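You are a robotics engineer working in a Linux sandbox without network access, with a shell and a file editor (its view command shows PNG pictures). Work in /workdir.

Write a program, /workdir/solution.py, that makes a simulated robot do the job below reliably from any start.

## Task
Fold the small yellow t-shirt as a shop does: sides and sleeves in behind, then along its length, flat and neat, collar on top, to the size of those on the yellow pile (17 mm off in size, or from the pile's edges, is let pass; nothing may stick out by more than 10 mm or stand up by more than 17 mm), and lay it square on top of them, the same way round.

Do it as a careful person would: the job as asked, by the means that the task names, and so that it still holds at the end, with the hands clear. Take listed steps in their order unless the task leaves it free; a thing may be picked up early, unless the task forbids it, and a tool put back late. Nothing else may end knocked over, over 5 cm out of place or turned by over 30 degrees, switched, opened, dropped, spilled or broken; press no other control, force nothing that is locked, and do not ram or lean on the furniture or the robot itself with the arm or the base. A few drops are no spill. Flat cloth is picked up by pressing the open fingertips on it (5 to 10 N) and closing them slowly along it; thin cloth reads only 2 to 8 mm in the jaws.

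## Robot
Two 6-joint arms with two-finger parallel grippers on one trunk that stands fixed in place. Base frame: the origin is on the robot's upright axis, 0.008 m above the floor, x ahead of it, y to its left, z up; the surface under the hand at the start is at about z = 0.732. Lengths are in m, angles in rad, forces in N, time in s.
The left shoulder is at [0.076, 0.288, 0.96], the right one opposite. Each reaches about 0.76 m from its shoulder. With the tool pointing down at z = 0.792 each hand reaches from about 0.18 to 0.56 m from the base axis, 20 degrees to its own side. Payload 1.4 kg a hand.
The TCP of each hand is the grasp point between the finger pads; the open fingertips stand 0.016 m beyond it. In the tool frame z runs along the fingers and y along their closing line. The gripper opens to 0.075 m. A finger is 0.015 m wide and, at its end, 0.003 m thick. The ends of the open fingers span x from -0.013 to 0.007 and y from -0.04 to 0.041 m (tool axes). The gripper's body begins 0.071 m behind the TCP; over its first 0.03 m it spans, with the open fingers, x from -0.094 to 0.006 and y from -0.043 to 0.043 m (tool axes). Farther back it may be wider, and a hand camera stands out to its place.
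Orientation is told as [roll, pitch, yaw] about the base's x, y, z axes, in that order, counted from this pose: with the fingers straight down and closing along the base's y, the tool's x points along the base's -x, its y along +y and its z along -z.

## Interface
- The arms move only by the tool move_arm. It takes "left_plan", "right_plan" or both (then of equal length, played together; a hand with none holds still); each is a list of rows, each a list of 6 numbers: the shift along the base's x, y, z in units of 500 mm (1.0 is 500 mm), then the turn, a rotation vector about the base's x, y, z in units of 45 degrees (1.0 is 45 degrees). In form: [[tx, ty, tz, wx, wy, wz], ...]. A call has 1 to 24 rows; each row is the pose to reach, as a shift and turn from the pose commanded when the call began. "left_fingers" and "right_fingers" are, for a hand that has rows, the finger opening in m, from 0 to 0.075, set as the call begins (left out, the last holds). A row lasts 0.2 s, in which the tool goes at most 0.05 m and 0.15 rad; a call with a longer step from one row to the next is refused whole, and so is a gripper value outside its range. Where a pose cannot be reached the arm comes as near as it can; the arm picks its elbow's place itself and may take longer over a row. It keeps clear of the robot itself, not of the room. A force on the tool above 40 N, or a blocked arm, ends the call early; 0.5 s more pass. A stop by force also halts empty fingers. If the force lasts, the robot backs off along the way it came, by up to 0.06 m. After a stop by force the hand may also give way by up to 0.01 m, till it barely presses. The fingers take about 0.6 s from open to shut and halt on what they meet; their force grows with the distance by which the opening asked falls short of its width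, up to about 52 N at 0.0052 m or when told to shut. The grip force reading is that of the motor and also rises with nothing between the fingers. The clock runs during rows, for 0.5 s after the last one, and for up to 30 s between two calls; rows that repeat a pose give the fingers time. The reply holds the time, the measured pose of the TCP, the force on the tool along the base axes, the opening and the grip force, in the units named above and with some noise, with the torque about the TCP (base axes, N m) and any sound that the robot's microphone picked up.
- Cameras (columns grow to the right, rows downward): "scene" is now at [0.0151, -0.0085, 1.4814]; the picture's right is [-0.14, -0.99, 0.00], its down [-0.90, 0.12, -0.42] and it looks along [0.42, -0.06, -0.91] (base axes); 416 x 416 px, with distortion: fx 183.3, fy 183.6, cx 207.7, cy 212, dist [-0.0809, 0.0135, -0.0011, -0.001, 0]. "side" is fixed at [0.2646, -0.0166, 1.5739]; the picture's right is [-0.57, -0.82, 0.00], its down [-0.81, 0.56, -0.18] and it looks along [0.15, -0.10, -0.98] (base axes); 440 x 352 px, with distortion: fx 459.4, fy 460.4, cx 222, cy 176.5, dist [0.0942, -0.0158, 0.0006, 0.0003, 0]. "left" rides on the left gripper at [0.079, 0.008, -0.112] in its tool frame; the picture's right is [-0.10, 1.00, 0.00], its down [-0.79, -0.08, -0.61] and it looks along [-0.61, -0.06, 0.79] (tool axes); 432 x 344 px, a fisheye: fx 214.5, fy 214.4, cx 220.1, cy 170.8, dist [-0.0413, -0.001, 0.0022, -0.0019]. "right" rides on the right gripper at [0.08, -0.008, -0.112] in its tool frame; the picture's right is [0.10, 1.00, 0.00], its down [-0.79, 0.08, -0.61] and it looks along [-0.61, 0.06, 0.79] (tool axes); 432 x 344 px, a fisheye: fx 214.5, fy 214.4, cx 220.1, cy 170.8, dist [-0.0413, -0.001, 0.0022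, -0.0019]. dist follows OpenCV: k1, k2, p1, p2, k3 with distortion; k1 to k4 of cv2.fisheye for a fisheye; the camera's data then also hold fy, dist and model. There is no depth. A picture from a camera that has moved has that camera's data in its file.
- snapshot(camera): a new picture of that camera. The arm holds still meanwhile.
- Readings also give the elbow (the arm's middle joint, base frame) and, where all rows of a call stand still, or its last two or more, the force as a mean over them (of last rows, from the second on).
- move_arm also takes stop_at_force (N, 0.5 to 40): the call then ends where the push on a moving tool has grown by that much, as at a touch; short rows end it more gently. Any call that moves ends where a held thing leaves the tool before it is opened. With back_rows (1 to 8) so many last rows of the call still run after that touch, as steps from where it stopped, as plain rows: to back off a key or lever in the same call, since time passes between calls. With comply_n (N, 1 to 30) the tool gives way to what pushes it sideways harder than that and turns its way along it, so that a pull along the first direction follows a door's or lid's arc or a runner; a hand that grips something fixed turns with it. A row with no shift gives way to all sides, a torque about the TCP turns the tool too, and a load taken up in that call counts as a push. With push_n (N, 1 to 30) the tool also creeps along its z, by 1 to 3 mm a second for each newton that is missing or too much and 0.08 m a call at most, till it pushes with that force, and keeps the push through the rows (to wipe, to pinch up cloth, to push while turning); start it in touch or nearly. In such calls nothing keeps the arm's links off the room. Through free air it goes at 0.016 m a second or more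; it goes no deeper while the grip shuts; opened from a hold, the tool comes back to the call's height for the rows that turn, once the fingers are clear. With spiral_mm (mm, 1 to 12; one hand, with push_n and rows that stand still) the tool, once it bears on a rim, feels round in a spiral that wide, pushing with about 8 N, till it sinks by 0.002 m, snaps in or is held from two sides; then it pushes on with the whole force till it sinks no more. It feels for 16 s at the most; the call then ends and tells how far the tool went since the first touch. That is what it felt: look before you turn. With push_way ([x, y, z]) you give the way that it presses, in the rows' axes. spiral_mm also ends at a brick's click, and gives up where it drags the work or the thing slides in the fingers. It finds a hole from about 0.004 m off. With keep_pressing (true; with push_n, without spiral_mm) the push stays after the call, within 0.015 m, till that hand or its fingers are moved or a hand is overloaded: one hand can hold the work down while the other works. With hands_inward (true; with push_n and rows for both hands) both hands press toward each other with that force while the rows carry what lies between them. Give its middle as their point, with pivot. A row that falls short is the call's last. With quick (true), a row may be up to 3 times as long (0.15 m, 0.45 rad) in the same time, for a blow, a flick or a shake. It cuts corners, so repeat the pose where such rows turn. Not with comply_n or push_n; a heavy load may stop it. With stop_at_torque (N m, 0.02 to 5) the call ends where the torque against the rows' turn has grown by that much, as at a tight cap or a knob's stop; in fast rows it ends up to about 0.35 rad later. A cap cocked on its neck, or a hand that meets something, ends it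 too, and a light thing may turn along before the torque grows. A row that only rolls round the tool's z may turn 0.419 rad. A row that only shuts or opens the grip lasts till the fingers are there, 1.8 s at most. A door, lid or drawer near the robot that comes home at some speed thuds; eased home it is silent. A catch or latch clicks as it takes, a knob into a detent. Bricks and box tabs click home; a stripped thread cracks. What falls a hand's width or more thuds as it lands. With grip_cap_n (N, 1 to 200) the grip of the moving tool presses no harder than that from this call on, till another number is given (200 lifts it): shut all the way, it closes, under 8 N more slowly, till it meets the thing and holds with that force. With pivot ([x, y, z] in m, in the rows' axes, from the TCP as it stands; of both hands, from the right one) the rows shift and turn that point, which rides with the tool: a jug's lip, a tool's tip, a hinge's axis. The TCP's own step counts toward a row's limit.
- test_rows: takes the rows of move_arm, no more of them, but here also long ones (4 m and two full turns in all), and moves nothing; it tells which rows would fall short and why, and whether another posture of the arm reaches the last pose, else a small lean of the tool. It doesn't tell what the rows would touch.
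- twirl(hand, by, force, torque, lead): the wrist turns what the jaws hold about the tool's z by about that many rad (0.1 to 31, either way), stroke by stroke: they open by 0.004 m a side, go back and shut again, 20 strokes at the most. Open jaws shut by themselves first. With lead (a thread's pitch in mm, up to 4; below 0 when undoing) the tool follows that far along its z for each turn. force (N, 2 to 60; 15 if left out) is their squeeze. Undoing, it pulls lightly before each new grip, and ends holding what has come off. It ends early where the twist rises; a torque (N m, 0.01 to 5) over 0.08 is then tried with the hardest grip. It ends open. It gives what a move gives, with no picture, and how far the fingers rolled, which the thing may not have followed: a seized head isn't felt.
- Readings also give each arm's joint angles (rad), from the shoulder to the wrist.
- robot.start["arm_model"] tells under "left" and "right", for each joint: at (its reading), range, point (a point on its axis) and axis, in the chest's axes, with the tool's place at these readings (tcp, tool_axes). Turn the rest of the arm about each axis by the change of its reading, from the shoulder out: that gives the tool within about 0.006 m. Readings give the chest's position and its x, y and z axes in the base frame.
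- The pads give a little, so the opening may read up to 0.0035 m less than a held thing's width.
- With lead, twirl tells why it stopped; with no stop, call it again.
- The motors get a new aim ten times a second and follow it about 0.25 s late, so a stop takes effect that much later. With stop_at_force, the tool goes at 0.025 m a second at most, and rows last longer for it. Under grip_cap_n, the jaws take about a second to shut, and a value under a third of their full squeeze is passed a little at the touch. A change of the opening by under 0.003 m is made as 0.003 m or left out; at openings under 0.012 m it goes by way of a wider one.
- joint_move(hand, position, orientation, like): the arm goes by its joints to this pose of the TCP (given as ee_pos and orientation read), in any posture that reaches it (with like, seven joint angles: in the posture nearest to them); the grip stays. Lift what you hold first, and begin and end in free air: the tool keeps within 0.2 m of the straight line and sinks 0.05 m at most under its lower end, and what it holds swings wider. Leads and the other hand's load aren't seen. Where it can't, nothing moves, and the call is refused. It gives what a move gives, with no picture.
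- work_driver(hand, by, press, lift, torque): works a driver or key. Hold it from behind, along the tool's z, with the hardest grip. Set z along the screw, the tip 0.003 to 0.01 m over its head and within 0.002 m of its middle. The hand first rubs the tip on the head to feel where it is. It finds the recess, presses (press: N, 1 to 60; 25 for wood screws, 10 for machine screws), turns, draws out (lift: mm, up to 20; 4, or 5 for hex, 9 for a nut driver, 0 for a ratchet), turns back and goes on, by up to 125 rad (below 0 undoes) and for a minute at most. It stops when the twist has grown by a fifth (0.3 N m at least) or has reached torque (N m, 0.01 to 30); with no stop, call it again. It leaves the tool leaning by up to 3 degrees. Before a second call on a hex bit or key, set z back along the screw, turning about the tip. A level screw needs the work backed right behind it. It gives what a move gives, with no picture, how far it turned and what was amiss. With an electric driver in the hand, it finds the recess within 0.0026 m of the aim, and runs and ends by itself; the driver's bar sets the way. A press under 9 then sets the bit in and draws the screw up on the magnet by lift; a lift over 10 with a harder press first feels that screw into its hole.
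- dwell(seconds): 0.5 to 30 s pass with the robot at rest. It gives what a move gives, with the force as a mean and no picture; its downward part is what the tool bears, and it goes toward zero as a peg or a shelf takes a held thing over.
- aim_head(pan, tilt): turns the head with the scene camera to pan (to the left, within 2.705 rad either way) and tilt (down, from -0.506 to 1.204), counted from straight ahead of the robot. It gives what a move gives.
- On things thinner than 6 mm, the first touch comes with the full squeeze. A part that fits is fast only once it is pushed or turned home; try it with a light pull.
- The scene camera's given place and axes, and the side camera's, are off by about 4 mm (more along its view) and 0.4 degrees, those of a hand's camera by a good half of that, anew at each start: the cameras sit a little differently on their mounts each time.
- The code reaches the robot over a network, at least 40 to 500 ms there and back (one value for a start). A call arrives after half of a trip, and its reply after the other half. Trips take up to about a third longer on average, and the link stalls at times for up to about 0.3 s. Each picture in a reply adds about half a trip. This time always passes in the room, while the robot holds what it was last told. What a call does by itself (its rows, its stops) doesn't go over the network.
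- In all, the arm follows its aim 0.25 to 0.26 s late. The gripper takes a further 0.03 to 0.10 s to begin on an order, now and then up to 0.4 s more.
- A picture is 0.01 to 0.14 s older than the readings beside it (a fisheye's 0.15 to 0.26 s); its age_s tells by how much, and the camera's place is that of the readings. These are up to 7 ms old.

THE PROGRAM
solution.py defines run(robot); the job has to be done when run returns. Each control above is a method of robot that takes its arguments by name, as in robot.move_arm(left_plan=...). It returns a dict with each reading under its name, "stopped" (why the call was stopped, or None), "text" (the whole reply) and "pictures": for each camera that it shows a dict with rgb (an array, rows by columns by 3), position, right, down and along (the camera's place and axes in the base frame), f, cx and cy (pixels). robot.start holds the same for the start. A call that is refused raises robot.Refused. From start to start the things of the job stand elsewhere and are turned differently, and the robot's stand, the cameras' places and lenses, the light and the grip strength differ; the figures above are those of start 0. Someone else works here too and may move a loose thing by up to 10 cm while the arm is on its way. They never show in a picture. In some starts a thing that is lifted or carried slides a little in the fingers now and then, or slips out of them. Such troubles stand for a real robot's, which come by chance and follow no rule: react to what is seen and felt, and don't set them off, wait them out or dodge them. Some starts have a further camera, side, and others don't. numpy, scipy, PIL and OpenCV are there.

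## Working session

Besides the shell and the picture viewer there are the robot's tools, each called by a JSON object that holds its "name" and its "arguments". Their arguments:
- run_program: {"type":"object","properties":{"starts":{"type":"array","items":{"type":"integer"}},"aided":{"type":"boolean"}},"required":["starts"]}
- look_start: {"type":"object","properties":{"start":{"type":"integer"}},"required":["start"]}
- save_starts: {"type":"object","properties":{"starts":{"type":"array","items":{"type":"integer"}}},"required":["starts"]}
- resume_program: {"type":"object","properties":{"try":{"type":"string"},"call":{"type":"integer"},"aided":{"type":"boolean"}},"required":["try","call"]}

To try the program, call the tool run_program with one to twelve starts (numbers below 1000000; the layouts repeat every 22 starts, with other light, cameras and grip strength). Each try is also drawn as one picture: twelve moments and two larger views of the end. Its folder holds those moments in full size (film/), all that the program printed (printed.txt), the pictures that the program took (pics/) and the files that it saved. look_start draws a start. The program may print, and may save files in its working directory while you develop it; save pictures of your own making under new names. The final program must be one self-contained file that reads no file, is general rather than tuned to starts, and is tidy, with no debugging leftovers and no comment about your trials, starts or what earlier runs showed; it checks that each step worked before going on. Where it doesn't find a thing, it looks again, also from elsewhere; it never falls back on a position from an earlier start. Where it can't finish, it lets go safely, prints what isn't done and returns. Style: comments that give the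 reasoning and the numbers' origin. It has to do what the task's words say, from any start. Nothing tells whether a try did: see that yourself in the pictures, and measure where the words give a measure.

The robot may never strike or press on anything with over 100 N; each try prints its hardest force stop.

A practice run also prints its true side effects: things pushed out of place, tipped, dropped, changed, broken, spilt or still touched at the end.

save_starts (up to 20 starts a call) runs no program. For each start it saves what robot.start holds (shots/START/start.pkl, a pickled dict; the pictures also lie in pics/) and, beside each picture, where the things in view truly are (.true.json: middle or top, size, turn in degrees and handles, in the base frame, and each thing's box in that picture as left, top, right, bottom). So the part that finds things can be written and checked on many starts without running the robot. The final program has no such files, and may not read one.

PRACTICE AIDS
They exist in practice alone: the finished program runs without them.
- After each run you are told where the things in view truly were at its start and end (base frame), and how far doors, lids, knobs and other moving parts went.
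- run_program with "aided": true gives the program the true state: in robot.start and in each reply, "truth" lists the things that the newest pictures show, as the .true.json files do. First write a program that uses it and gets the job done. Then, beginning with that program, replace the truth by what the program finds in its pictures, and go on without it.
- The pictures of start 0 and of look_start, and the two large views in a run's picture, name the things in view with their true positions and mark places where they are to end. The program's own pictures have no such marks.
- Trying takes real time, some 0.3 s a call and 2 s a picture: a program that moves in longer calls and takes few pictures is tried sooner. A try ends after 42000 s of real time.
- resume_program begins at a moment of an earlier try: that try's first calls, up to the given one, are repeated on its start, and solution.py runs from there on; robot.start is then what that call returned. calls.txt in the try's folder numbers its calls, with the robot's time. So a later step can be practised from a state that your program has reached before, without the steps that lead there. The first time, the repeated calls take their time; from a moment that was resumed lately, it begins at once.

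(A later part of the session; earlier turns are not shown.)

{"name": "run_program", "arguments": {"starts": [776767,422428,743658,349713,285851,863660,138086,187289,858241,532490,67248,565376]}}

```text
start 776767: the program ran to its end; ended at 319 s after 202 calls; force stops 0; side effects: none; picture: runs/071_start776767/film.png
truly, at the start (base frame, m): small yellow t-shirt middle [0.483, -0.062, 0.734], its own corners (two of the hem, then the upper outer ends) [[0.211, -0.15, 0.733], [0.313, 0.167, 0.734], [0.669, 0.144, 0.734], [0.515, -0.337, 0.734]], the middle of its top edge [0.676, -0.124, 0.733], 100% lying open; folded yellow t-shirt middle [0.396, -0.555, 0.763], turned -128.0 degrees; folded yellow t-shirt middle [0.405, -0.553, 0.742], turned -131.0 degrees
truly, at the end (base frame, m): small yellow t-shirt middle [0.391, -0.547, 0.785], its own corners (two of the hem, then the upper outer ends) [[0.471, -0.595, 0.781], [0.391, -0.65, 0.779], [0.427, -0.547, 0.782], [0.404, -0.605, 0.785]], the middle of its top edge [0.481, -0.613, 0.78], 29% lying open; folded yellow t-shirt middle [0.388, -0.558, 0.763], turned -130.0 degrees; folded yellow t-shirt middle [0.404, -0.553, 0.742], turned -131.0 degrees
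The shirt measures 205 x 218 mm, those of the pile 181 x 218 mm; its edges are within 12 mm of theirs.
Not done: laying the shirt square on the pile (its size or its place is farther off than is let pass).

start 422428: the program ran to its end; ended at 377 s after 222 calls; force stops 0; side effects: none; picture: runs/071_start422428/film.png
truly, at the start (base frame, m): small yellow t-shirt middle [0.57, 0.146, 0.736], its own corners (two of the hem, then the upper outer ends) [[0.367, -0.055, 0.735], [0.315, 0.274, 0.735], [0.643, 0.413, 0.736], [0.722, -0.085, 0.736]], the middle of its top edge [0.77, 0.178, 0.735], 100% lying open
truly, at the end (base frame, m): small yellow t-shirt middle [0.555, -0.306, 0.787], its own corners (two of the hem, then the upper outer ends) [[0.609, -0.239, 0.78], [0.633, -0.331, 0.78], [0.568, -0.264, 0.786], [0.619, -0.333, 0.797]], the middle of its top edge [0.67, -0.264, 0.777], 29% lying open
The shirt measures 189 x 228 mm, those of the pile 181 x 218 mm; its edges are within 11 mm of theirs.
Done.

start 743658: the program ran to its end; ended at 346 s after 205 calls; force stops 0; side effects: none; picture: runs/071_start743658/film.png
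truly, at the start (base frame, m): small yellow t-shirt middle [0.523, -0.033, 0.75], its own corners (two of the hem, then the upper outer ends) [[0.318, -0.232, 0.749], [0.269, 0.098, 0.75], [0.599, 0.233, 0.751], [0.673, -0.266, 0.75]], the middle of its top edge [0.723, -0.003, 0.749], 100% lying open; folded yellow t-shirt middle [0.543, -0.463, 0.779], turned -81.0 degrees; folded yellow t-shirt middle [0.554, -0.451, 0.758], turned -84.0 degrees
truly, at the end (base frame, m): small yellow t-shirt middle [0.535, -0.466, 0.801], its own corners (two of the hem, then the upper outer ends) [[0.609, -0.426, 0.795], [0.614, -0.492, 0.794], [0.553, -0.421, 0.799], [0.593, -0.494, 0.808]], the middle of its top edge [0.649, -0.45, 0.791], 28% lying open
The shirt measures 194 x 219 mm, those of the pile 181 x 218 mm; its edges are within 14 mm of theirs.
Done.

start 349713: the program ran to its end; ended at 367 s after 207 calls; force stops 0; side effects: none; picture: runs/071_start349713/film.png
truly, at the start (base frame, m): small yellow t-shirt middle [0.501, 0.154, 0.738], its own corners (two of the hem, then the upper outer ends) [[0.296, -0.044, 0.737], [0.248, 0.285, 0.738], [0.578, 0.42, 0.738], [0.651, -0.079, 0.738]], the middle of its top edge [0.702, 0.183, 0.737], 100% lying open; folded yellow t-shirt middle [0.5, -0.231, 0.767], turned -101.0 degrees; folded yellow t-shirt middle [0.508, -0.226, 0.745], turned -104.0 degrees
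truly, at the end (base frame, m): small yellow t-shirt middle [0.494, -0.229, 0.79], its own corners (two of the hem, then the upper outer ends) [[0.574, -0.23, 0.783], [0.565, -0.263, 0.783], [0.493, -0.22, 0.784], [0.534, -0.278, 0.792]], the middle of its top edge [0.606, -0.253, 0.779], 27% lying open
The shirt measures 181 x 220 mm, those of the pile 181 x 218 mm; its edges are within 7 mm of theirs.
Done.

start 285851: the program ran to its end; ended at 339 s after 191 calls; force stops 0; side effects: none; picture: runs/071_start285851/film.png
truly, at the start (base frame, m): small yellow t-shirt middle [0.449, -0.039, 0.746], its own corners (two of the hem, then the upper outer ends) [[0.208, -0.193, 0.746], [0.226, 0.139, 0.746], [0.576, 0.207, 0.747], [0.55, -0.297, 0.747]], the middle of its top edge [0.651, -0.05, 0.746], 100% lying open; folded yellow t-shirt middle [0.436, -0.504, 0.775], turned -74.0 degrees; folded yellow t-shirt middle [0.446, -0.493, 0.754], turned -77.0 degrees
truly, at the end (base frame, m): small yellow t-shirt middle [0.428, -0.507, 0.798], its own corners (two of the hem, then the upper outer ends) [[0.503, -0.445, 0.791], [0.519, -0.54, 0.791], [0.427, -0.511, 0.79], [0.485, -0.539, 0.807]], the middle of its top edge [0.53, -0.472, 0.789], 27% lying open; folded yellow t-shirt middle [0.436, -0.504, 0.775], turned -74.0 degrees; folded yellow t-shirt middle [0.446, -0.493, 0.754], turned -77.0 degrees
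The shirt measures 187 x 213 mm, those of the pile 181 x 218 mm; its edges are within 9 mm of theirs.
Done.

start 863660: the program ran to its end; ended at 370 s after 224 calls; force stops 0; side effects: none; picture: runs/071_start863660/film.png
truly, at the start (base frame, m): small yellow t-shirt middle [0.57, 0.146, 0.743], its own corners (two of the hem, then the upper outer ends) [[0.367, -0.055, 0.743], [0.315, 0.274, 0.743], [0.643, 0.413, 0.744], [0.722, -0.085, 0.744]], the middle of its top edge [0.77, 0.178, 0.742], 100% lying open
truly, at the end (base frame, m): small yellow t-shirt middle [0.577, -0.314, 0.795], its own corners (two of the hem, then the upper outer ends) [[0.63, -0.232, 0.788], [0.655, -0.352, 0.788], [0.585, -0.288, 0.787], [0.637, -0.338, 0.8]], the middle of its top edge [0.687, -0.279, 0.778], 27% lying open
The shirt measures 195 x 217 mm, those of the pile 181 x 218 mm; its edges are within 22 mm of theirs.
Not done: laying the shirt square on the pile (its size or its place is farther off than is let pass).

start 138086: the program ran to its end; ended at 347 s after 207 calls; force stops 0; side effects: none; picture: runs/071_start138086/film.png
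truly, at the start (base frame, m): small yellow t-shirt middle [0.523, -0.033, 0.746], its own corners (two of the hem, then the upper outer ends) [[0.318, -0.232, 0.745], [0.269, 0.098, 0.746], [0.599, 0.233, 0.747], [0.673, -0.266, 0.746]], the middle of its top edge [0.723, -0.003, 0.745], 100% lying open
truly, at the end (base frame, m): small yellow t-shirt middle [0.536, -0.467, 0.797], its own corners (two of the hem, then the upper outer ends) [[0.605, -0.422, 0.79], [0.612, -0.494, 0.79], [0.552, -0.419, 0.796], [0.593, -0.5, 0.804]], the middle of its top edge [0.653, -0.447, 0.786], 28% lying open
The shirt measures 192 x 221 mm, those of the pile 181 x 218 mm; its edges are within 15 mm of theirs.
Done.

start 187289: the program ran to its end; ended at 320 s after 200 calls; force stops 0; side effects: none; picture: runs/071_start187289/film.png
truly, at the start (base frame, m): small yellow t-shirt middle [0.476, 0.031, 0.735], its own corners (two of the hem, then the upper outer ends) [[0.241, -0.131, 0.735], [0.247, 0.202, 0.735], [0.595, 0.281, 0.736], [0.586, -0.223, 0.736]], the middle of its top edge [0.678, 0.028, 0.735], 100% lying open; folded yellow t-shirt middle [0.375, -0.425, 0.764], turned -81.0 degrees; folded yellow t-shirt middle [0.386, -0.413, 0.743], turned -83.0 degrees
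truly, at the end (base frame, m): small yellow t-shirt middle [0.366, -0.426, 0.787], its own corners (two of the hem, then the upper outer ends) [[0.441, -0.397, 0.782], [0.439, -0.472, 0.781], [0.388, -0.382, 0.784], [0.423, -0.464, 0.795]], the middle of its top edge [0.482, -0.403, 0.776], 28% lying open; folded yellow t-shirt middle [0.375, -0.425, 0.764], turned -81.0 degrees; folded yellow t-shirt middle [0.386, -0.413, 0.743], turned -83.0 degrees
The shirt measures 191 x 222 mm, those of the pile 181 x 218 mm; its edges are within 8 mm of theirs.
Done.

start 858241: the program ran to its end; ended at 297 s after 191 calls; force stops 0; side effects: none; picture: runs/071_start858241/film.png
truly, at the start (base frame, m): small yellow t-shirt middle [0.482, 0.057, 0.737], its own corners (two of the hem, then the upper outer ends) [[0.211, -0.032, 0.737], [0.311, 0.286, 0.737], [0.667, 0.264, 0.738], [0.516, -0.218, 0.738]], the middle of its top edge [0.675, -0.004, 0.737], 100% lying open; folded yellow t-shirt middle [0.343, -0.442, 0.766], turned -98.0 degrees; folded yellow t-shirt middle [0.353, -0.441, 0.745], turned -101.0 degrees
truly, at the end (base frame, m): small yellow t-shirt middle [0.334, -0.442, 0.789], its own corners (two of the hem, then the upper outer ends) [[0.412, -0.399, 0.781], [0.397, -0.502, 0.782], [0.354, -0.405, 0.792], [0.382, -0.489, 0.797]], the middle of its top edge [0.452, -0.457, 0.778], 28% lying open; folded yellow t-shirt middle [0.343, -0.442, 0.766], turned -98.0 degrees; folded yellow t-shirt middle [0.353, -0.441, 0.745], turned -101.0 degrees
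The shirt measures 190 x 223 mm, those of the pile 181 x 218 mm; its edges are within 7 mm of theirs.
Done.

start 532490: the program ran to its end; ended at 320 s after 191 calls; force stops 0; side effects: none; picture: runs/071_start532490/film.png
truly, at the start (base frame, m): small yellow t-shirt middle [0.496, 0.045, 0.747], its own corners (two of the hem, then the upper outer ends) [[0.252, -0.105, 0.747], [0.276, 0.227, 0.747], [0.628, 0.288, 0.748], [0.592, -0.215, 0.748]], the middle of its top edge [0.698, 0.03, 0.747], 100% lying open; folded yellow t-shirt middle [0.414, -0.427, 0.776], turned -99.0 degrees; folded yellow t-shirt middle [0.424, -0.427, 0.755], turned -101.0 degrees
truly, at the end (base frame, m): small yellow t-shirt middle [0.405, -0.426, 0.799], its own corners (two of the hem, then the upper outer ends) [[0.484, -0.406, 0.792], [0.468, -0.483, 0.792], [0.426, -0.391, 0.796], [0.445, -0.471, 0.801]], the middle of its top edge [0.516, -0.45, 0.788], 27% lying open; folded yellow t-shirt middle [0.414, -0.427, 0.776], turned -99.0 degrees; folded yellow t-shirt middle [0.424, -0.427, 0.755], turned -101.0 degrees
The shirt measures 184 x 219 mm, those of the pile 181 x 218 mm; its edges are within 6 mm of theirs.
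Done.

start 67248: the program ran to its end; ended at 296 s after 175 calls; force stops 0; side effects: none; picture: runs/071_start67248/film.png
truly, at the start (base frame, m): small yellow t-shirt middle [0.437, 0.083, 0.745], its own corners (two of the hem, then the upper outer ends) [[0.175, -0.031, 0.745], [0.246, 0.295, 0.745], [0.603, 0.305, 0.746], [0.495, -0.188, 0.746]], the middle of its top edge [0.635, 0.039, 0.745], 100% lying open; folded yellow t-shirt middle [0.365, -0.341, 0.774], turned -96.0 degrees; folded yellow t-shirt middle [0.375, -0.345, 0.753], turned -99.0 degrees
truly, at the end (base frame, m): small yellow t-shirt middle [0.357, -0.34, 0.797], its own corners (two of the hem, then the upper outer ends) [[0.441, -0.323, 0.79], [0.431, -0.394, 0.79], [0.373, -0.317, 0.793], [0.402, -0.382, 0.802]], the middle of its top edge [0.467, -0.356, 0.786], 28% lying open; folded yellow t-shirt middle [0.365, -0.341, 0.774], turned -96.0 degrees; folded yellow t-shirt middle [0.375, -0.345, 0.753], turned -99.0 degrees
The shirt measures 193 x 219 mm, those of the pile 181 x 218 mm; its edges are within 12 mm of theirs.
Done.

start 565376: the program ran to its end; ended at 320 s after 191 calls; force stops 0; side effects: none; picture: runs/071_start565376/film.png
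truly, at the start (base frame, m): small yellow t-shirt middle [0.461, 0.221, 0.739], its own corners (two of the hem, then the upper outer ends) [[0.242, 0.037, 0.739], [0.217, 0.369, 0.739], [0.555, 0.482, 0.74], [0.594, -0.022, 0.74]], the middle of its top edge [0.662, 0.237, 0.739], 100% lying open; folded yellow t-shirt middle [0.497, -0.31, 0.768], turned -80.0 degrees; folded yellow t-shirt middle [0.506, -0.305, 0.747], turned -83.0 degrees
truly, at the end (base frame, m): small yellow t-shirt middle [0.491, -0.311, 0.79], its own corners (two of the hem, then the upper outer ends) [[0.567, -0.253, 0.784], [0.576, -0.331, 0.784], [0.52, -0.253, 0.788], [0.545, -0.35, 0.794]], the middle of its top edge [0.602, -0.29, 0.78], 27% lying open
The shirt measures 189 x 220 mm, those of the pile 181 x 218 mm; its edges are within 6 mm of theirs.
Done.
```

```bash
cd /workdir && ls && ls src && wc -l src/* && python3 dev/clean.py 071 | grep -v '^packet'
```

```text
dev
old
pics
runs
shots
solution.py
solution_057.py
solution_058.py
solution_060.py
solution_061.py
solution_062.py
solution_063.py
solution_065.py
solution_069.py
solution_070.py
solution_071.py
src
src_034
src_043
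src_045
src_047
src_050
src_055
src_057
src_058
src_060
src_061
src_062
src_063
src_065
src_069
src_070
src_071
start0
state
a_geom.py
b_vision.py
c_rig.py
d_cal.py
e_hand.py
f_fold.py
g_place.py
  152 src/a_geom.py
  323 src/b_vision.py
  174 src/c_rig.py
  143 src/d_cal.py
  187 src/e_hand.py
  268 src/f_fold.py
  308 src/g_place.py
 1555 total
67248 pile [ 367 -340  782] -96.1 | du  -0 dv  -3 yaw -1.8 | size 219 x 173/193 (before 220 x 176/189 slant 0.45 emb [-7  1]) emb [-7 -1] off 7
138086 pile [ 546 -468  782] -80.5 | du   2 dv  -5 yaw  1.4 | size 221 x 167/192 (before 223 x 171/185 slant 0.39 emb [-4 -1]) emb [-5 -3] off 8
187289 pile [ 375 -423  771] -80.5 | du   1 dv  -1 yaw  0.1 | size 222 x 168/191 (before 230 x 167/190 slant 0.42 emb [-3  3]) emb [-4 -1] off 3
285851 pile [ 438 -504  783] -73.9 | du  -1 dv  -1 yaw  0.9 | size 213 x 169/187 (before 215 x 169/196 slant 0.37 emb [-7  6]) emb [-9  1] off 5
349713 pile [ 500 -232  775] -100.8 | du   3 dv   1 yaw -0.0 | size 220 x 168/181 (before 218 x 166/185 slant 0.45 emb [1 3]) emb [-7 -4] off 4
422428 pile [ 574 -308  773] -69.4 | du  -3 dv   4 yaw -0.1 | size 228 x 169/189 (before 236 x 172/191 slant 0.45 emb [-4  0]) emb [-5 -5] off 8
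532490 pile [ 417 -426  785] -98.6 | du  -1 dv  -3 yaw -1.0 | size 219 x 175/184 (before 222 x 167/180 slant 0.46 emb [-5 -3]) emb [-4 -4] off 5
565376 pile [ 500 -310  778] -79.8 | du   2 dv  -2 yaw -0.5 | size 220 x 171/189 (before 221 x 170/185 slant 0.42 emb [-5  0]) emb [-7 -4] off 4
743658 pile [ 546 -465  789] -80.7 | du  -0 dv  -4 yaw  1.9 | size 219 x 169/194 (before 222 x 174/188 slant 0.36 emb [-5 -2]) emb [-7 -4] off 8
776767 pile [ 399 -554  771] -128.5 | du  -2 dv   2 yaw -1.0 | size 218 x 173/204 (before 222 x 173/204 slant 0.44 emb [-6  4]) emb [-9  4] off 8
858241 pile [ 347 -442  775] -98.1 | du   3 dv  -2 yaw  0.5 | size 223 x 173/189 (before 226 x 171/183 slant 0.45 emb [-3 -1]) emb [-5 -3] off 6
863660 pile [ 575 -309  783] -69.5 | du  10 dv  -9 yaw -3.5 | size 217 x 166/195 (before 230 x 169/193 slant 0.42 emb [ 0 -1]) emb [ 1 -6] off 16
```

```bash
cd /workdir && python3 dev/s16.py 071; python3 dev/steer.py 071
```

```text
/071_start138086 pile [218. 182.] over fold,right,collar,left [1. 7. 5. 1.] max 7 size+ [8. 5.]
/071_start187289 pile [216. 180.] over fold,right,collar,left [5. 6. 8. 5.] max 8 size+ [10. 14.]
/071_start285851 pile [215. 180.] over fold,right,collar,left [2. 4. 1. 3.] max 4 size+ [7. 3.]
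/071_start349713 pile [216. 180.] over fold,right,collar,left [2. 0. 7. 2.] max 7 size+ [2. 8.]
/071_start422428 pile [218. 182.] over fold,right,collar,left [10. -1.  3.  8.] max 10 size+ [ 7. 13.]
/071_start532490 pile [216. 180.] over fold,right,collar,left [ 5.  6.  3. -2.] max 6 size+ [4. 8.]
/071_start565376 pile [216. 180.] over fold,right,collar,left [1. 7. 5. 3.] max 7 size+ [10.  6.]
s/071_start67248 pile [216. 180.] over fold,right,collar,left [ 4. 11.  3.  2.] max 11 size+ [14.  5.]
/071_start743658 pile [218. 181.] over fold,right,collar,left [3. 8. 2. 5.] max 8 size+ [13.  5.]
/071_start776767 pile [217. 180.] over fold,right,collar,left [ 6. 10.  1. 13.] max 13 size+ [23.  7.]
/071_start858241 pile [216. 180.] over fold,right,collar,left [3. 7. 8. 3.] max 8 size+ [10. 11.]
/071_start863660 pile [218. 182.] over fold,right,collar,left [-8. 18. 10. -6.] max 18 size+ [11.  2.]
071_start67248  99:-38/ -7  73:-45/-16  46:-41/-19  16: -8/ -5   6: -5/ -3  -1:-16/ -7  -5:  3/ -1 | emb  -4  -3 -5.0 out  -2  -2 -1.8 y0 -4.8
071_start138086 104:-35/ -4  88:-77/-39  58:-47/-27  25:-28/-19   4: -8/ -8  -0:-23/-11  -5: -1/ -3 | emb  -4  -5  0.6 out  -2  -4  1.4 y0 -3.5
071_start187289 102:-38/-13  67: -2/  2  41:-18/ -7  12: -0/ -1   2:-19/ -8  -6:  0/ -3 | emb  -3  -4 -0.9 out  -0  -2  0.1 y0 -2.6
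071_start285851  94:-37/ -1  74:-71/-31  44:-38/-19  16: -3/ -1   7:  3/  2  -2:-18/ -5  -4:  3/  1 | emb  -7  -3 -0.8 out  -2   0  0.9 y0 -1.1
071_start349713  98:-39/ 14  98:-107/-33  68:-96/-36  35:-80/-35   5:-27/-11  -2:-19/ -8  -7: -1/  0 | emb  -8  -1 -1.8 out   3  -2 -0.0 y0 -0.5
071_start422428 100:-31/  7  99:-104/-44  68:-79/-47  31:-26/-21   2: -3/ -3  -2:-16/ -4  -7:  8/  4 | emb  -4   2 -1.5 out   1   5 -0.1 y0 -1.0
071_start532490 100:-34/ -5  74:-41/-16  43:-33/-16  12: -3/ -2   1:-17/ -8  -6:  2/ -1 | emb  -4  -2 -5.2 out  -3  -1 -1.0 y0 -3.3
071_start565376  97:-37/ -2  76:-57/-22  44:-41/-20  13: -9/ -4  -1:-20/-10  -6: -3/ -4 | emb  -4  -4 -4.1 out   0  -3 -0.5 y0 -5.2
071_start743658 100:-32/ -7  82:-63/-35  49:-32/-16  21:-38/-19   5:-25/-13  -3:-16/ -8  -8:  1/  0 | emb  -6  -3  0.7 out  -3  -3  1.9 y0 -1.4
071_start776767 101:-38/ -7  74:-38/-13  45:-36/-15  14: -7/ -1   0:-14/ -3  -8:  5/  6 | emb  -2   4 -1.0 out   0   3 -1.0 y0 -3.4
071_start858241 101:-40/-10  71:-23/ -4  44:-36/-14  14:-10/ -5  -1:-18/ -8  -5: -0/ -2 | emb  -3  -4 -0.8 out   0  -3  0.5 y0 -4.4
071_start863660  95:-33/ 13 101:-123/-36  76:-124/-54  49:-110/-63   0: -8/-12  -0:-32/-18  -5: -7/-11 | emb  -2 -17 -6.4 out   1 -13 -3.5 y0 -1.8
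```

View /tmp/a.png

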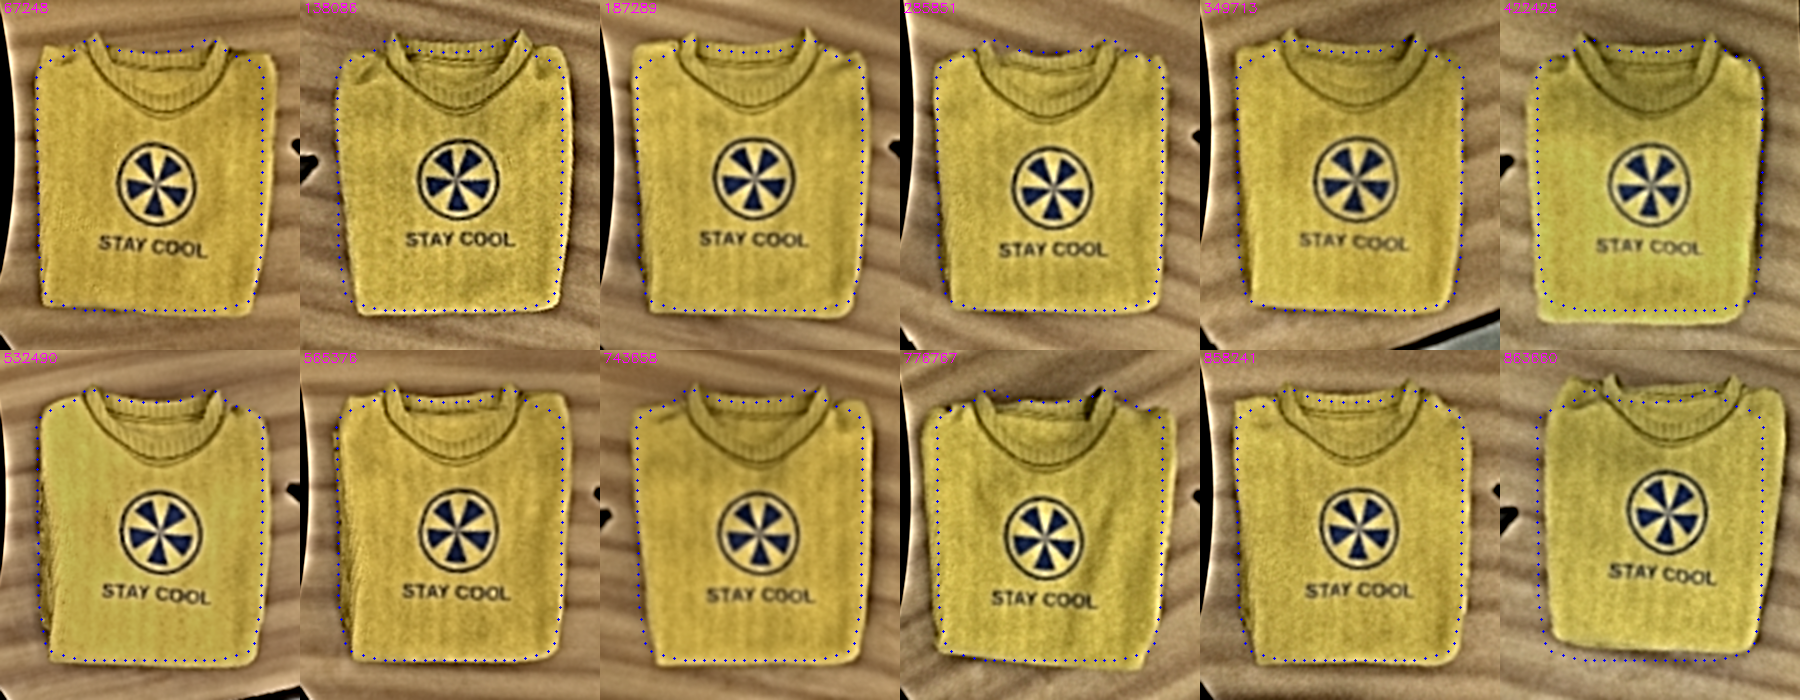

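```bash
cd /workdir && cat src/g_place.py
```

```text
# ---------------------------------------------------------------------------
# Laying the folded shirt on the pile
# ---------------------------------------------------------------------------

# Only the right hand reaches the pile, and a shirt that hangs from one hand comes unfolded. So the hand takes
# the right corner of the fold, which holds all layers, and draws the packet up over the pile's far left corner.
PACKET = FOLDED * [1.02, 1.04]
PRINT_HEIGHT = 0.025    # the packet's thickness at its print
DIAGONAL = 0.73         # from the held corner to the packet's centre of weight, counted from its u axis
# Drawn by a corner, the packet follows like a trailer whose axle lies on that diagonal,
# this far behind the packet's middle and behind the fingers.
AXLE, DRAWBAR = 0.1, 0.21
# Straight along the diagonal it would hook over the pile's corner like a cap, and take the top shirt along.
SLANT = 0.4
# Cloth pulled round the pile's edge grips it like a rope on a capstan. So the fingers start high, and come down
# by this slope to the packet's own thickness over the pile.
DRAW_SLOPE, DRAW_HEIGHT = 0.3, 0.02
CORNER_OPENING = 0.055
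# The jaws close along the diagonal. They lean so that one fingertip meets the table as the other meets the packet.
CORNER_HEADING, CORNER_LEAN = -0.8, 0.25
CORNER_GIVE = np.array([0.2, 0.75, 0.1])        # at this pinch only the pitch may be far off
INWARD = np.array([-np.sin(CORNER_HEADING), np.cos(CORNER_HEADING)])
CREEP = 0.007           # the upper half, with the print, creeps toward the fingers, ahead of the packet's outline
LAST_SLANT = 0.08       # the pinched cloth has play, so the packet is always swung square from this side
SWING_DRAG = 0.035      # a swing also drags the packet on, by this much for each radian
TOLERANCE = 0.017       # from the task


def find_print(view, guess, span=0.07):
    """The print on the shirt's front: a frame at its round emblem, with u pointing away from the words under it."""
    grid = np.stack(np.meshgrid(*[0.0015 * np.arange(-100, 101)] * 2, indexing="ij"), -1)
    ink, radius = view.classes(guess.at(grid[..., 0], grid[..., 1])) < 1, np.linalg.norm(grid, axis=-1)
    # The emblem is a disc of 32 mm radius with bare cloth round it; the words lie 45 to 70 mm from its middle.
    disc, rim = radius[69:-69, 69:-69] < 0.033, abs(radius[69:-69, 69:-69] - 0.041) < 0.005
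    score = cv2.filter2D(np.float32(ink), -1, disc / disc.sum() - 1.5 * rim / rim.sum()) * (radius < span)
    if score.max() < 0.25:
        return None
    middle, spots = grid.reshape(-1, 2)[score.argmax()], grid[ink]
    for _ in range(2):
        middle = spots[np.linalg.norm(spots - middle, axis=1) < 0.04].mean(0)
    away = np.sum(middle - spots[abs(np.linalg.norm(spots - middle, axis=1) - 0.056) < 0.013], axis=0)
    return guess.moved(*middle, np.arctan2(away[1], away[0]))


def triangulate_print(views, guess):
    """Where the emblem is, by these pictures' lines of sight (the first one's if they don't meet), or None."""
    rows, sums = [0.2 * UP[None]], [0.2 * guess.origin[2:]]     # the guessed height counts a little too
    for view in views:
        emblem = find_print(view, guess)
        if emblem:
            sight = unit(emblem.origin - view.pose[0])
            rows.append(np.eye(3) - np.outer(sight, sight))
            sums.append(rows[-1] @ emblem.origin)
    if len(rows) == 1:
        return None
    rows, sums = np.vstack(rows), np.concatenate(sums)
    point = np.linalg.lstsq(rows, sums, rcond=None)[0]
    NOTE("tri", len(rows) // 3, np.linalg.norm(rows @ point - sums) * 1e3, (point[2] - guess.origin[2]) * 1e3)
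    return point if np.linalg.norm(rows @ point - sums) < 0.007 else triangulate_print(views[:1], guess)


def measure_packet(view, guess):
    """The packet as seen from above, in a frame at its middle, with its size and its emblem's place."""
    emblem = find_print(view, guess.moved(0, 0, w=PRINT_HEIGHT))
    if emblem is None:
        raise Trouble("the folded shirt does not show its front")
    if np.cos(emblem.yaw - guess.yaw) < 0:
        guess = guess.moved(0.0, 0.0, np.pi)
    packet = Piece(view, search(view, PACKET, guess, 0.012, 0.06), -LENGTH / 2, LENGTH / 2, 0.02)
    if min(len(packet.near), len(packet.far)) < 8:
        raise Trouble("the folded shirt's ends can't be made out")
    near, far = np.median(packet.near[:, 0]), np.sort(packet.far[:, 0])[-2]
    packet = Piece(view, packet.frame.moved((near + far) / 2, 0.0), (near - far) / 2, (far - near) / 2, 0.02)
    packet.length, packet.emblem = far - near, packet.frame.local(emblem.origin)[:2]
    NOTE("packet", packet.length * 1e3, packet.widths * 1e3, guess.local(packet.frame.origin)[:2] * 1e3, np.degrees(wrap(packet.frame.yaw - guess.yaw)), "em", packet.emblem * 1e3)
    return packet


def locate_packet(view, guess, span):
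    frame, share = fit_outline(view, PACKET, search(view, PACKET, guess, 0.012, span), 0.012, (5, 4))
    NOTE("located", share * 100, guess.local(frame.origin)[:2] * 1e3, np.degrees(wrap(frame.yaw - guess.yaw)))
    if share < 0.3:
        raise Trouble("the folded shirt can't be made out")
    return frame, view


def starting_place(rig, view):
    """Where the packet is drawn from: 4 cm off the pile, at as little slant as reach and free table allow."""
    def check(slant):
        spot = rig.pile.moved(0.0, 0.0, DIAGONAL).moved(AXLE, 0.0, slant).at(0.2, 0.0)
        place = Frame(*spot[:2], rig.cal.table, rig.pile.yaw + slant)
        if (min(distance(hand, spot) for hand in HANDS) > SLIDE_REACH - 0.022
                or beyond(place.at(*outline_points(1.23 * PACKET)[0].T)) > 0.004):
            raise Trouble("there is no room beside the pile")
        return place

    beyond = overhang_gauge(view, rig.cal.table)
    return first_plan(check, np.append(np.arange(SLANT, 1.1, 0.05), 0.0))


def plan_slide(rig, start, goal):
    """One hand presses on the packet's middle and takes it to the goal, or part of the way there."""
    def plan(option):
        turn, end, hand = option
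        way = [Frame(*(start.origin + s * (end - start.origin)), start.yaw + s * turn) for s in np.linspace(0, 1, 12)]
        if min(pile_distance(rig, frame, PACKET) for frame in way[1:]) < min(0.012, pile_distance(rig, start, PACKET)):
            raise Trouble("the pile is in the way")
        far = max(way[0], way[-1], key=lambda frame: distance(hand, frame.origin))
        if distance(hand, far.origin) > SLIDE_REACH:
            raise Trouble("the folded shirt is out of reach")
        # Far out, the hand has to slant along the arm, and to press on the near side of the middle.
        heading = bearing(hand, far.origin) - far.yaw
        u, v = min(0.0, PRESS_REACH + 0.01 - distance(hand, far.origin)) * np.array([np.cos(heading), np.sin(heading)])
        if abs(turn) > 0.6:     # a wide turn needs the wrist's roll in both directions
            heading = bearing(hand, (start.origin + end) / 2) - start.yaw - turn / 2
        return plan_shove(rig, start, way[-1], {hand: (u, v, heading, 0.0)})

    turn = wrap(goal.yaw - start.yaw)
    aside = goal.origin + 0.1 * rig.pile.axes[:, 1]     # from here the way to the goal is free of the pile
    ends = [goal.origin] + [start.origin + share * (aside - start.origin) for share in (1.0, 0.7, 0.5, 0.3, 0.0)]
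    return first_plan(plan, [(turn * part, end, hand) for part in (1.0, 0.5) for end in ends for hand in HANDS[::-1]])


def bring_beside_pile(rig, frame):
    """Turn and slide the packet to its starting place, and measure both it and the pile afresh."""
    for _ in range(2 * TRIES):
        TAG("turn", frame.moved(-0.22, 0))
        frame, view = look_for(rig, frame.origin, lambda view, span: locate_packet(view, frame, span))
        goal = starting_place(rig, view)
        NOTE("goal", np.degrees(goal.yaw - rig.pile.yaw), goal.local(frame.origin)[:2] * 1e3, np.degrees(wrap(frame.yaw - goal.yaw)), pile_distance(rig, frame, PACKET) * 1e3)
        # A nearly stretched arm hardly turns the packet and may push it out of reach, so more is left to the draw.
        stretched = min(distance(hand, goal.origin) for hand in HANDS) > CARRY_REACH
        off, askew = (0.04, 0.28) if stretched else (0.03, 0.12)
        if (np.linalg.norm(frame.origin - goal.origin) < off and abs(wrap(frame.yaw - goal.yaw)) < askew
                and pile_distance(rig, frame, PACKET) > 0.018):
            TAG("pile2", rig.pile.moved(-0.22, 0))
            find_pile(rig)
            TAG("packet", frame.moved(-0.22, 0))
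            packet = measure_packet(look_from_above(rig, frame), frame)
            size = np.array([packet.length, packet.widths.mean()])
            if abs(size - np.ptp(PACKET, axis=0)).max() > TOLERANCE + 0.005:    # measured to about 5 mm
                raise Trouble("the folded shirt has not come out at the pile's size")
            if np.cos(packet.frame.yaw - goal.yaw) > 0.9:       # the outline alone doesn't tell collar from fold
                return packet
            frame = packet.frame
        else:
            frame = shove(rig, view, plan_slide(rig, frame, goal))
    raise Trouble("the folded shirt could not be brought beside the pile")


def corner_pose(rig, corner, height, give=LOOSE):
    """The right hand's pose at the origin of a frame that is turned like the packet."""
    angles = corner.yaw + CORNER_HEADING, 0.0, CORNER_LEAN
    return {"right": rig.ease("right", corner.at(0.0, 0.0, height), angles, give)}


def draw_onto_pile(rig, corner, grip, emblem):
    """Draw the held packet home, steering by its print. grip and emblem are places (u, v) on the packet.

    Returns the corner's last frame, and whether the packet has arrived.
    """
    def place(hitch, turn):
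        return track.moved(*hitch, turn - DIAGONAL)

    def drawbar(turn):
        return np.array([np.cos(turn), np.sin(turn)])

    def stride(turn):
        swung = hitch + DRAWBAR * (drawbar(askew) - drawbar(turn)) - 0.3 * step * drawbar(turn)
        end, height = swung - 0.7 * step * drawbar(turn), DRAW_HEIGHT + DRAW_SLOPE * max(along - step, 0.0)
        return turn, end, [corner_pose(rig, place(spot, turn), height) for spot in (swung, end)]

    # In the track's frame the packet comes in along +u; hitch is the fingers' place and home their goal.
    track = rig.pile.moved(0.0, 0.0, DIAGONAL)
    home, target = (track.local(rig.pile.at(*spot))[:2] for spot in (grip, emblem))
    hitch, turn = track.local(corner.origin)[:2], wrap(corner.yaw - rig.pile.yaw)
    axle = hitch - home + DRAWBAR * (drawbar(turn) - drawbar(0.0))
    if np.linalg.norm(axle) > 0.13:
        # Up over the pile's edge, and straight for the axle's goal until the print lies on top.
        start, turn = hitch, np.arctan2(axle[1], axle[0])
        hitch = home + [DRAWBAR, 0.0] + (0.115 - DRAWBAR) * drawbar(turn)
        path = [corner_pose(rig, place(start + share * (hitch - start), turn), height)
                for share, height in ((0.1, 0.024), (0.3, 0.044), (0.8, 0.055), (1.0, DRAW_HEIGHT + 0.1 * DRAW_SLOPE))]
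    else:
        path = [corner_pose(rig, place(hitch, turn), DRAW_HEIGHT)]
    # Far out the hand has to tilt for reach, and the packet then runs wide of its line by about a centimetre.
    lead = np.interp(distance("right", rig.pile.at(*grip)), (0.43, 0.46), (0.0, 0.01))
    before, reckoned = 0.0, None
    for _ in range(2 * TRIES):
        if not carry(rig, path, step=0.017):
            return place(track.local(rig.tip("right")[0])[:2], turn), False
        guess = place(hitch, turn).moved(*(emblem - grip), w=PRINT_HEIGHT)
        seen = triangulate_print([rig.look("right"), rig.look()], guess)
        # Unseen, the print is taken to follow the fingers; the pinch has gathered 15 mm of the cloth between them.
        middle = (track.local(guess.origin) - [0.015, 0, 0] if seen is None else track.local(seen))[:2] - target
        askew = np.arcsin(np.clip((middle[1] - hitch[1] + home[1]) / (target[0] - home[0]), -0.9, 0.9))
        # The cloth bends at the fingers: by a fifth of the last swing, and by 0.03 rad under the pull alone.
        along, aside = middle + [CREEP, 0.0] + AXLE * (drawbar(askew - 0.2 * (askew - before) - 0.03) - drawbar(0.0))
        # A look places the axle no better than reckoning on from the last one does (5 mm), so both count alike.
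        aside = aside if reckoned is None else (aside + reckoned) / 2
        NOTE("at", np.array([along, aside]) * 1e3, np.degrees(askew))
        if along > 0.02:
            # The axle is steered for its line half of the way ahead, as it drifts aside while it hangs off the pile.
            # A wide swing back bunches the cloth, so the slant shrinks by 0.3 rad a step toward the goal.
            step, widest = min(along - 0.012, 0.028), min(0.95, 0.15 + 11 * along)
            turn = np.clip(np.arctan2(aside + lead, max(along / 2, 0.034)), -widest, widest)
        elif turn == 0.0 and along < 0.006 and abs(askew) < 0.06:
            break
        else:
            turn = 0.0 if turn in (LAST_SLANT, 0.0) else LAST_SLANT
            step = max(along - SWING_DRAG * (abs(askew - turn) + turn), 0.0)
        turn, hitch, path = first_plan(stride, turn * np.array([1.0, 0.8, 0.6, 0.3]))     # as wide as the arm reaches
        before, reckoned = askew, aside - step * np.sin(turn)
    return place(hitch, turn), True


def lay_on_pile(rig, frame):
    packet = None
    rig.face(rig.pile.at(0.1, 0.2))
    for _ in range(TRIES):
        if packet is None:
            packet = bring_beside_pile(rig, frame)
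            # The outer fingertip comes down 6 mm beyond the corner, which is rounded by 3 percent.
            grip = (-0.97 * np.array([packet.length, packet.widths[0]]) / 2
                    + INWARD * (CORNER_OPENING / 2 * np.cos(CORNER_LEAN) - 0.006))
            corner = packet.frame.moved(*grip)
        poses = [corner_pose(rig, corner, *step) for step in ((0.09, LOOSE), (0.016, CORNER_GIVE), (0.03, LOOSE))]
        # Under 2.5 mm, the jaws hold only the upper half.
        if pinch(rig, rig.look(), *poses, CORNER_OPENING, 0.0025) is not None:
            TAG("drag", rig.pile.moved(-0.22, 0))
            corner, arrived = draw_onto_pile(rig, corner, grip, packet.emblem)
            if arrived:
                release(rig, lambda way, up: corner_pose(rig, corner.moved(*(-way * INWARD)), DRAW_HEIGHT + up),
                        way=0.03, opening=0.03)
            let_go(rig, ["right"])
            if arrived or np.linalg.norm(rig.pile.local(corner.origin)[:2] - grip) < 0.02:
                return
        frame = Frame(*corner.at(*-grip)[:2], rig.cal.table, corner.yaw)
        if np.linalg.norm(rig.pile.local(frame.origin)[:2]) > 0.19:     # still on the table: begin again
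            packet = None
        else:
            emblem = find_print(look_from_above(rig, corner), corner.moved(*(packet.emblem - grip), w=0.015))
            if emblem:
                corner = Frame(*emblem.origin[:2], rig.pile.origin[2], corner.yaw).moved(*(grip - packet.emblem))
    raise Trouble("the folded shirt could not be held by its corner")


def pat_flat(rig):
    """Press once near each corner: the pinches and the fold's ends leave puffs there of up to 6 mm."""
    def pose(spot, height, give):
        return {"right": rig.ease("right", rig.pile.at(*spot, height), (rig.pile.yaw, 0.0, 0.0), give)}

    # With the jaws 5 cm apart, the fingertips stay 25 mm from the edges, which could curl up and catch on them.
    NOTE("top", TOP(rig))
    for spot in ((-0.083, -0.04), (-0.083, 0.04), (0.067, 0.04), (0.067, -0.04)):
        over, down = pose(spot, 0.08, LOOSE), pose(spot, 0.018, LEVEL)
        rig.travel(over, fingers=0.05)
        if not rig.go(down):
            rig.stay(down, 4, **SHOVE)
        rise(rig, over)
        NOTE("top", TOP(rig))
    rig.park()


def inspect(rig):
    """Measure the shirt on the pile against the task's tolerance, and say how it lies."""
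    TAG("laid", rig.pile.moved(-0.22, 0))
    packet = measure_packet(look_from_above(rig, rig.pile), rig.pile)
    size, wanted = np.array([packet.length, packet.widths.max()]), np.ptp(FOLDED, axis=0)
    halves = np.array([[-1, -1], [-1, 1], [1, -1], [1, 1]]) / 2
    corners = packet.frame.at(halves[:, 0] * packet.length, halves[:, 1] * packet.widths.repeat(2))
    off = abs(rig.pile.local(corners)[:, :2] - halves * wanted).max()
    print(f"The shirt measures {1e3 * size[1]:.0f} x {1e3 * size[0]:.0f} mm, those of the pile "
          f"{1e3 * wanted[1]:.0f} x {1e3 * wanted[0]:.0f} mm; its edges are within {1e3 * off:.0f} mm of theirs.")
    if max(off, *abs(size - wanted)) > TOLERANCE:
        raise Trouble("its size or its place is farther off than is let pass")


# ---------------------------------------------------------------------------
# The job
# ---------------------------------------------------------------------------

def run(robot):
    rig = Rig(robot)
    to_do = ["folding the sides in", "folding along the length", "laying the shirt square on the pile"]
    try:
        rig.park()
        shirt = calibrate(rig)
        find_pile(rig)
        for side in (-1, 1):
            shirt = fold_side(rig, shirt, side)
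        to_do.pop(0)
        packet = fold_length(rig, shirt)
        to_do.pop(0)
        lay_on_pile(rig, packet)
        TAG("pat", rig.pile)
        pat_flat(rig)
        inspect(rig)
        print("Done.")
    except Exception as why:        # whatever has gone wrong, the hands must not be left on the cloth
        NOTE("FAIL", TRACE())
        print(f"Not done: {', '.join(to_do)} ({why}).")
        try:
            let_go(rig, HANDS)
        except (Trouble, robot.Refused) as why:
            print(f"The hands could not be taken clear ({why}).")
```

```bash
cd /workdir && cat dev/steer.py; ls runs | tail -30; ls runs/071_start863660 runs/071_start863660/pics | head -100; cat runs/071_start863660/printed.txt
```

```text
"""steer.py RUN...: hitch and emblem tracks of the draw, for clean and dev tries -> /tmp/steer.pkl"""
import sys
RUNS=sys.argv[1:]
src=open('/workdir/dev/clean.py').read().split("ds=sorted")[0]
exec(src); __name__='__main__'
for c in (Frame,View,Piece): c.__module__='__main__'
def NOTE(*a): pass
def one(d):
    s=d.split('start')[1]; rig=Fake(d); c=d+'/cal.pkl'; dev=os.path.exists(d+'/log.txt')
    if dev: q=pickle.load(open(f'/workdir/state/cal_{s}.pkl','rb')); rig.cal.errors,rig.cal.table=q['errors'],q['table']
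    elif os.path.exists(c): rig.cal.errors,rig.cal.table=pickle.load(open(c,'rb'))
    else: calibrate(rig); pickle.dump((rig.cal.errors,rig.cal.table),open(c,'wb'))
    fs=sorted(glob.glob(d+'/pics/*.png'))
    hand=[(k,view_of(rig,f)) for k,f in enumerate(fs) if k>len(fs)-40 and 'scene' not in f and 'side' not in f]
    high=[(k,v) for k,v in hand if v.tip[2]-rig.cal.table>0.17 and v.tip[0]>0.17]
    low=[(k,v) for k,v in hand if v.tip[2]-rig.cal.table<0.125 and 'scene' in fs[min(k+1,len(fs)-1)]]
    pre=[v for k,v in high if k<low[0][0]]; end=high[-1][1]
    v=pre[-2]; P,sh=fit_pile(v,search(v,FOLDED,Frame(*v.tip[:2],rig.cal.table+0.04,-1.5),PILE_EDGE,0.25,np.pi/2,0.008))
    v=pre[-1]; K0=measure_packet(v,search(v,PACKET,Frame(*P.at(0.15,0.25)[:2],rig.cal.table,P.yaw+0.6),0.012,0.12,0.6,0.008))
    K=measure_packet(end,P)
    grip=-0.97*np.array([K0.length,K0.widths[0]])/2+INWARD*(CORNER_OPENING/2*np.cos(CORNER_LEAN)-0.006)
    T=P.moved(0,0,DIAGONAL); home,target=(T.local(P.at(*x))[:2] for x in(grip,K0.emblem)); rows=[]; views=[]
    for k,v in low:
        v=view_of(rig,fs[k]); v.warmth=View(v.lens).warmth
        A=rot(rot_vector(v.told[1]@MOUNT['right'][1].T)); tcp,ax=rig.cal.true_pose('right',v.told[0]-A@MOUNT['right'][0],A); tip=tcp+ax@TIP
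        turn=wrap(Rotation.from_matrix(ax@DOWN).as_euler('ZXY')[0]-CORNER_HEADING-P.yaw)
        w=View(pic(fs[k+1])); w.pose=rig.cal.camera_pose('scene',w,None)
        h=T.local(tip); g=T.moved(*h[:2],turn-DIAGONAL).moved(*(K0.emblem-grip),w=PRINT_HEIGHT)
        e=triangulate_print([v,w],g); f=find_print(v,g)
        if e is None: continue
        rows.append([*(h[:2]-home)*1e3,h[2]*1e3,np.degrees(turn),*(T.local(e)[:2]-target)*1e3,T.local(e)[2]*1e3,np.degrees(wrap(f.yaw-P.yaw)) if f else np.nan]); views.append((v,w))
    E=find_print(end,P.moved(0,0,w=PRINT_HEIGHT))
    fin=[*(T.local(E.origin)[:2]-target)*1e3,np.degrees(wrap(E.yaw-P.yaw)),*T.local(K.frame.origin)[:2]*1e3,np.degrees(wrap(K.frame.yaw-P.yaw))]
    E0=find_print(pre[-1],K0.frame.moved(0,0,w=PRINT_HEIGHT))
    return dict(name=d.split('/')[-1],rows=np.array(rows),fin=np.array(fin),yaw0=np.degrees(wrap(E0.yaw-K0.frame.yaw)),start=np.array([*T.local(K0.frame.origin)[:2]*1e3,np.degrees(wrap(K0.frame.yaw-P.yaw))]),P=P,size=(K0.length,*K0.widths),grip=grip,arm=target-home)
if RUNS:
  out=[]
  for r in RUNS:
    for d in sorted(glob.glob(f'/workdir/runs/{r}_start*'),key=lambda s:int(s.split('start')[1])):
        try: o=one(d)
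        except Exception as e: print(d,repr(e)); continue
        out.append(o); print(o['name'],' '.join('%3.0f:%3.0f/%3.0f'%(x[4],x[1],x[5]) for x in o['rows']),'| emb %3.0f %3.0f %4.1f out %3.0f %3.0f %4.1f'%tuple(o['fin']),'y0 %.1f'%o['yaw0'])
  pickle.dump(out,open('/tmp/steer.pkl','wb'))
069_start479249
069_start517054
069_start597461
069_start638091
069_start864829
069_start872971
069_start955751
070_start112828
070_start181681
070_start30264
070_start320801
070_start362825
070_start505368
070_start559664
070_start676125
070_start698888
070_start946038
070_start946617
071_start138086
071_start187289
071_start285851
071_start349713
071_start422428
071_start532490
071_start565376
071_start67248
071_start743658
071_start776767
071_start858241
071_start863660
runs/071_start863660:
cal.pkl
calls.txt
film
film.png
pics
printed.txt
solution.py

runs/071_start863660/pics:
000_left.json
000_left.png
000_right.json
000_right.png
000_scene.json
000_scene.png
000_side.json
000_side.png
004_scene.json
004_scene.png
006_scene.json
006_scene.png
008_scene.json
008_scene.png
010_scene.json
010_scene.png
012_left.json
012_left.png
015_left.json
015_left.png
017_left.json
017_left.png
019_left.json
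019_left.png
022_left.json
022_left.png
024_left.json
024_left.png
026_left.json
026_left.png
029_left.json
029_left.png
033_right.json
033_right.png
035_right.json
035_right.png
037_right.json
037_right.png
040_right.json
040_right.png
042_right.json
042_right.png
044_right.json
044_right.png
047_right.json
047_right.png
049_right.json
049_right.png
052_scene.json
052_scene.png
054_scene.json
054_scene.png
058_right.json
058_right.png
063_scene.json
063_scene.png
069_scene.json
069_scene.png
078_scene.json
078_scene.png
082_scene.json
082_scene.png
088_scene.json
088_scene.png
090_scene.json
090_scene.png
092_scene.json
092_scene.png
098_scene.json
098_scene.png
099_scene.json
099_scene.png
101_scene.json
101_scene.png
106_scene.json
106_scene.png
108_scene.json
108_scene.png
110_scene.json
110_scene.png
112_scene.json
112_scene.png
118_scene.json
118_scene.png
119_scene.json
119_scene.png
124_scene.json
124_scene.png
131_scene.json
131_scene.png
The shirt measures 195 x 217 mm, those of the pile 181 x 218 mm; its edges are within 22 mm of theirs.
Not done: laying the shirt square on the pile (its size or its place is farther off than is let pass).
```

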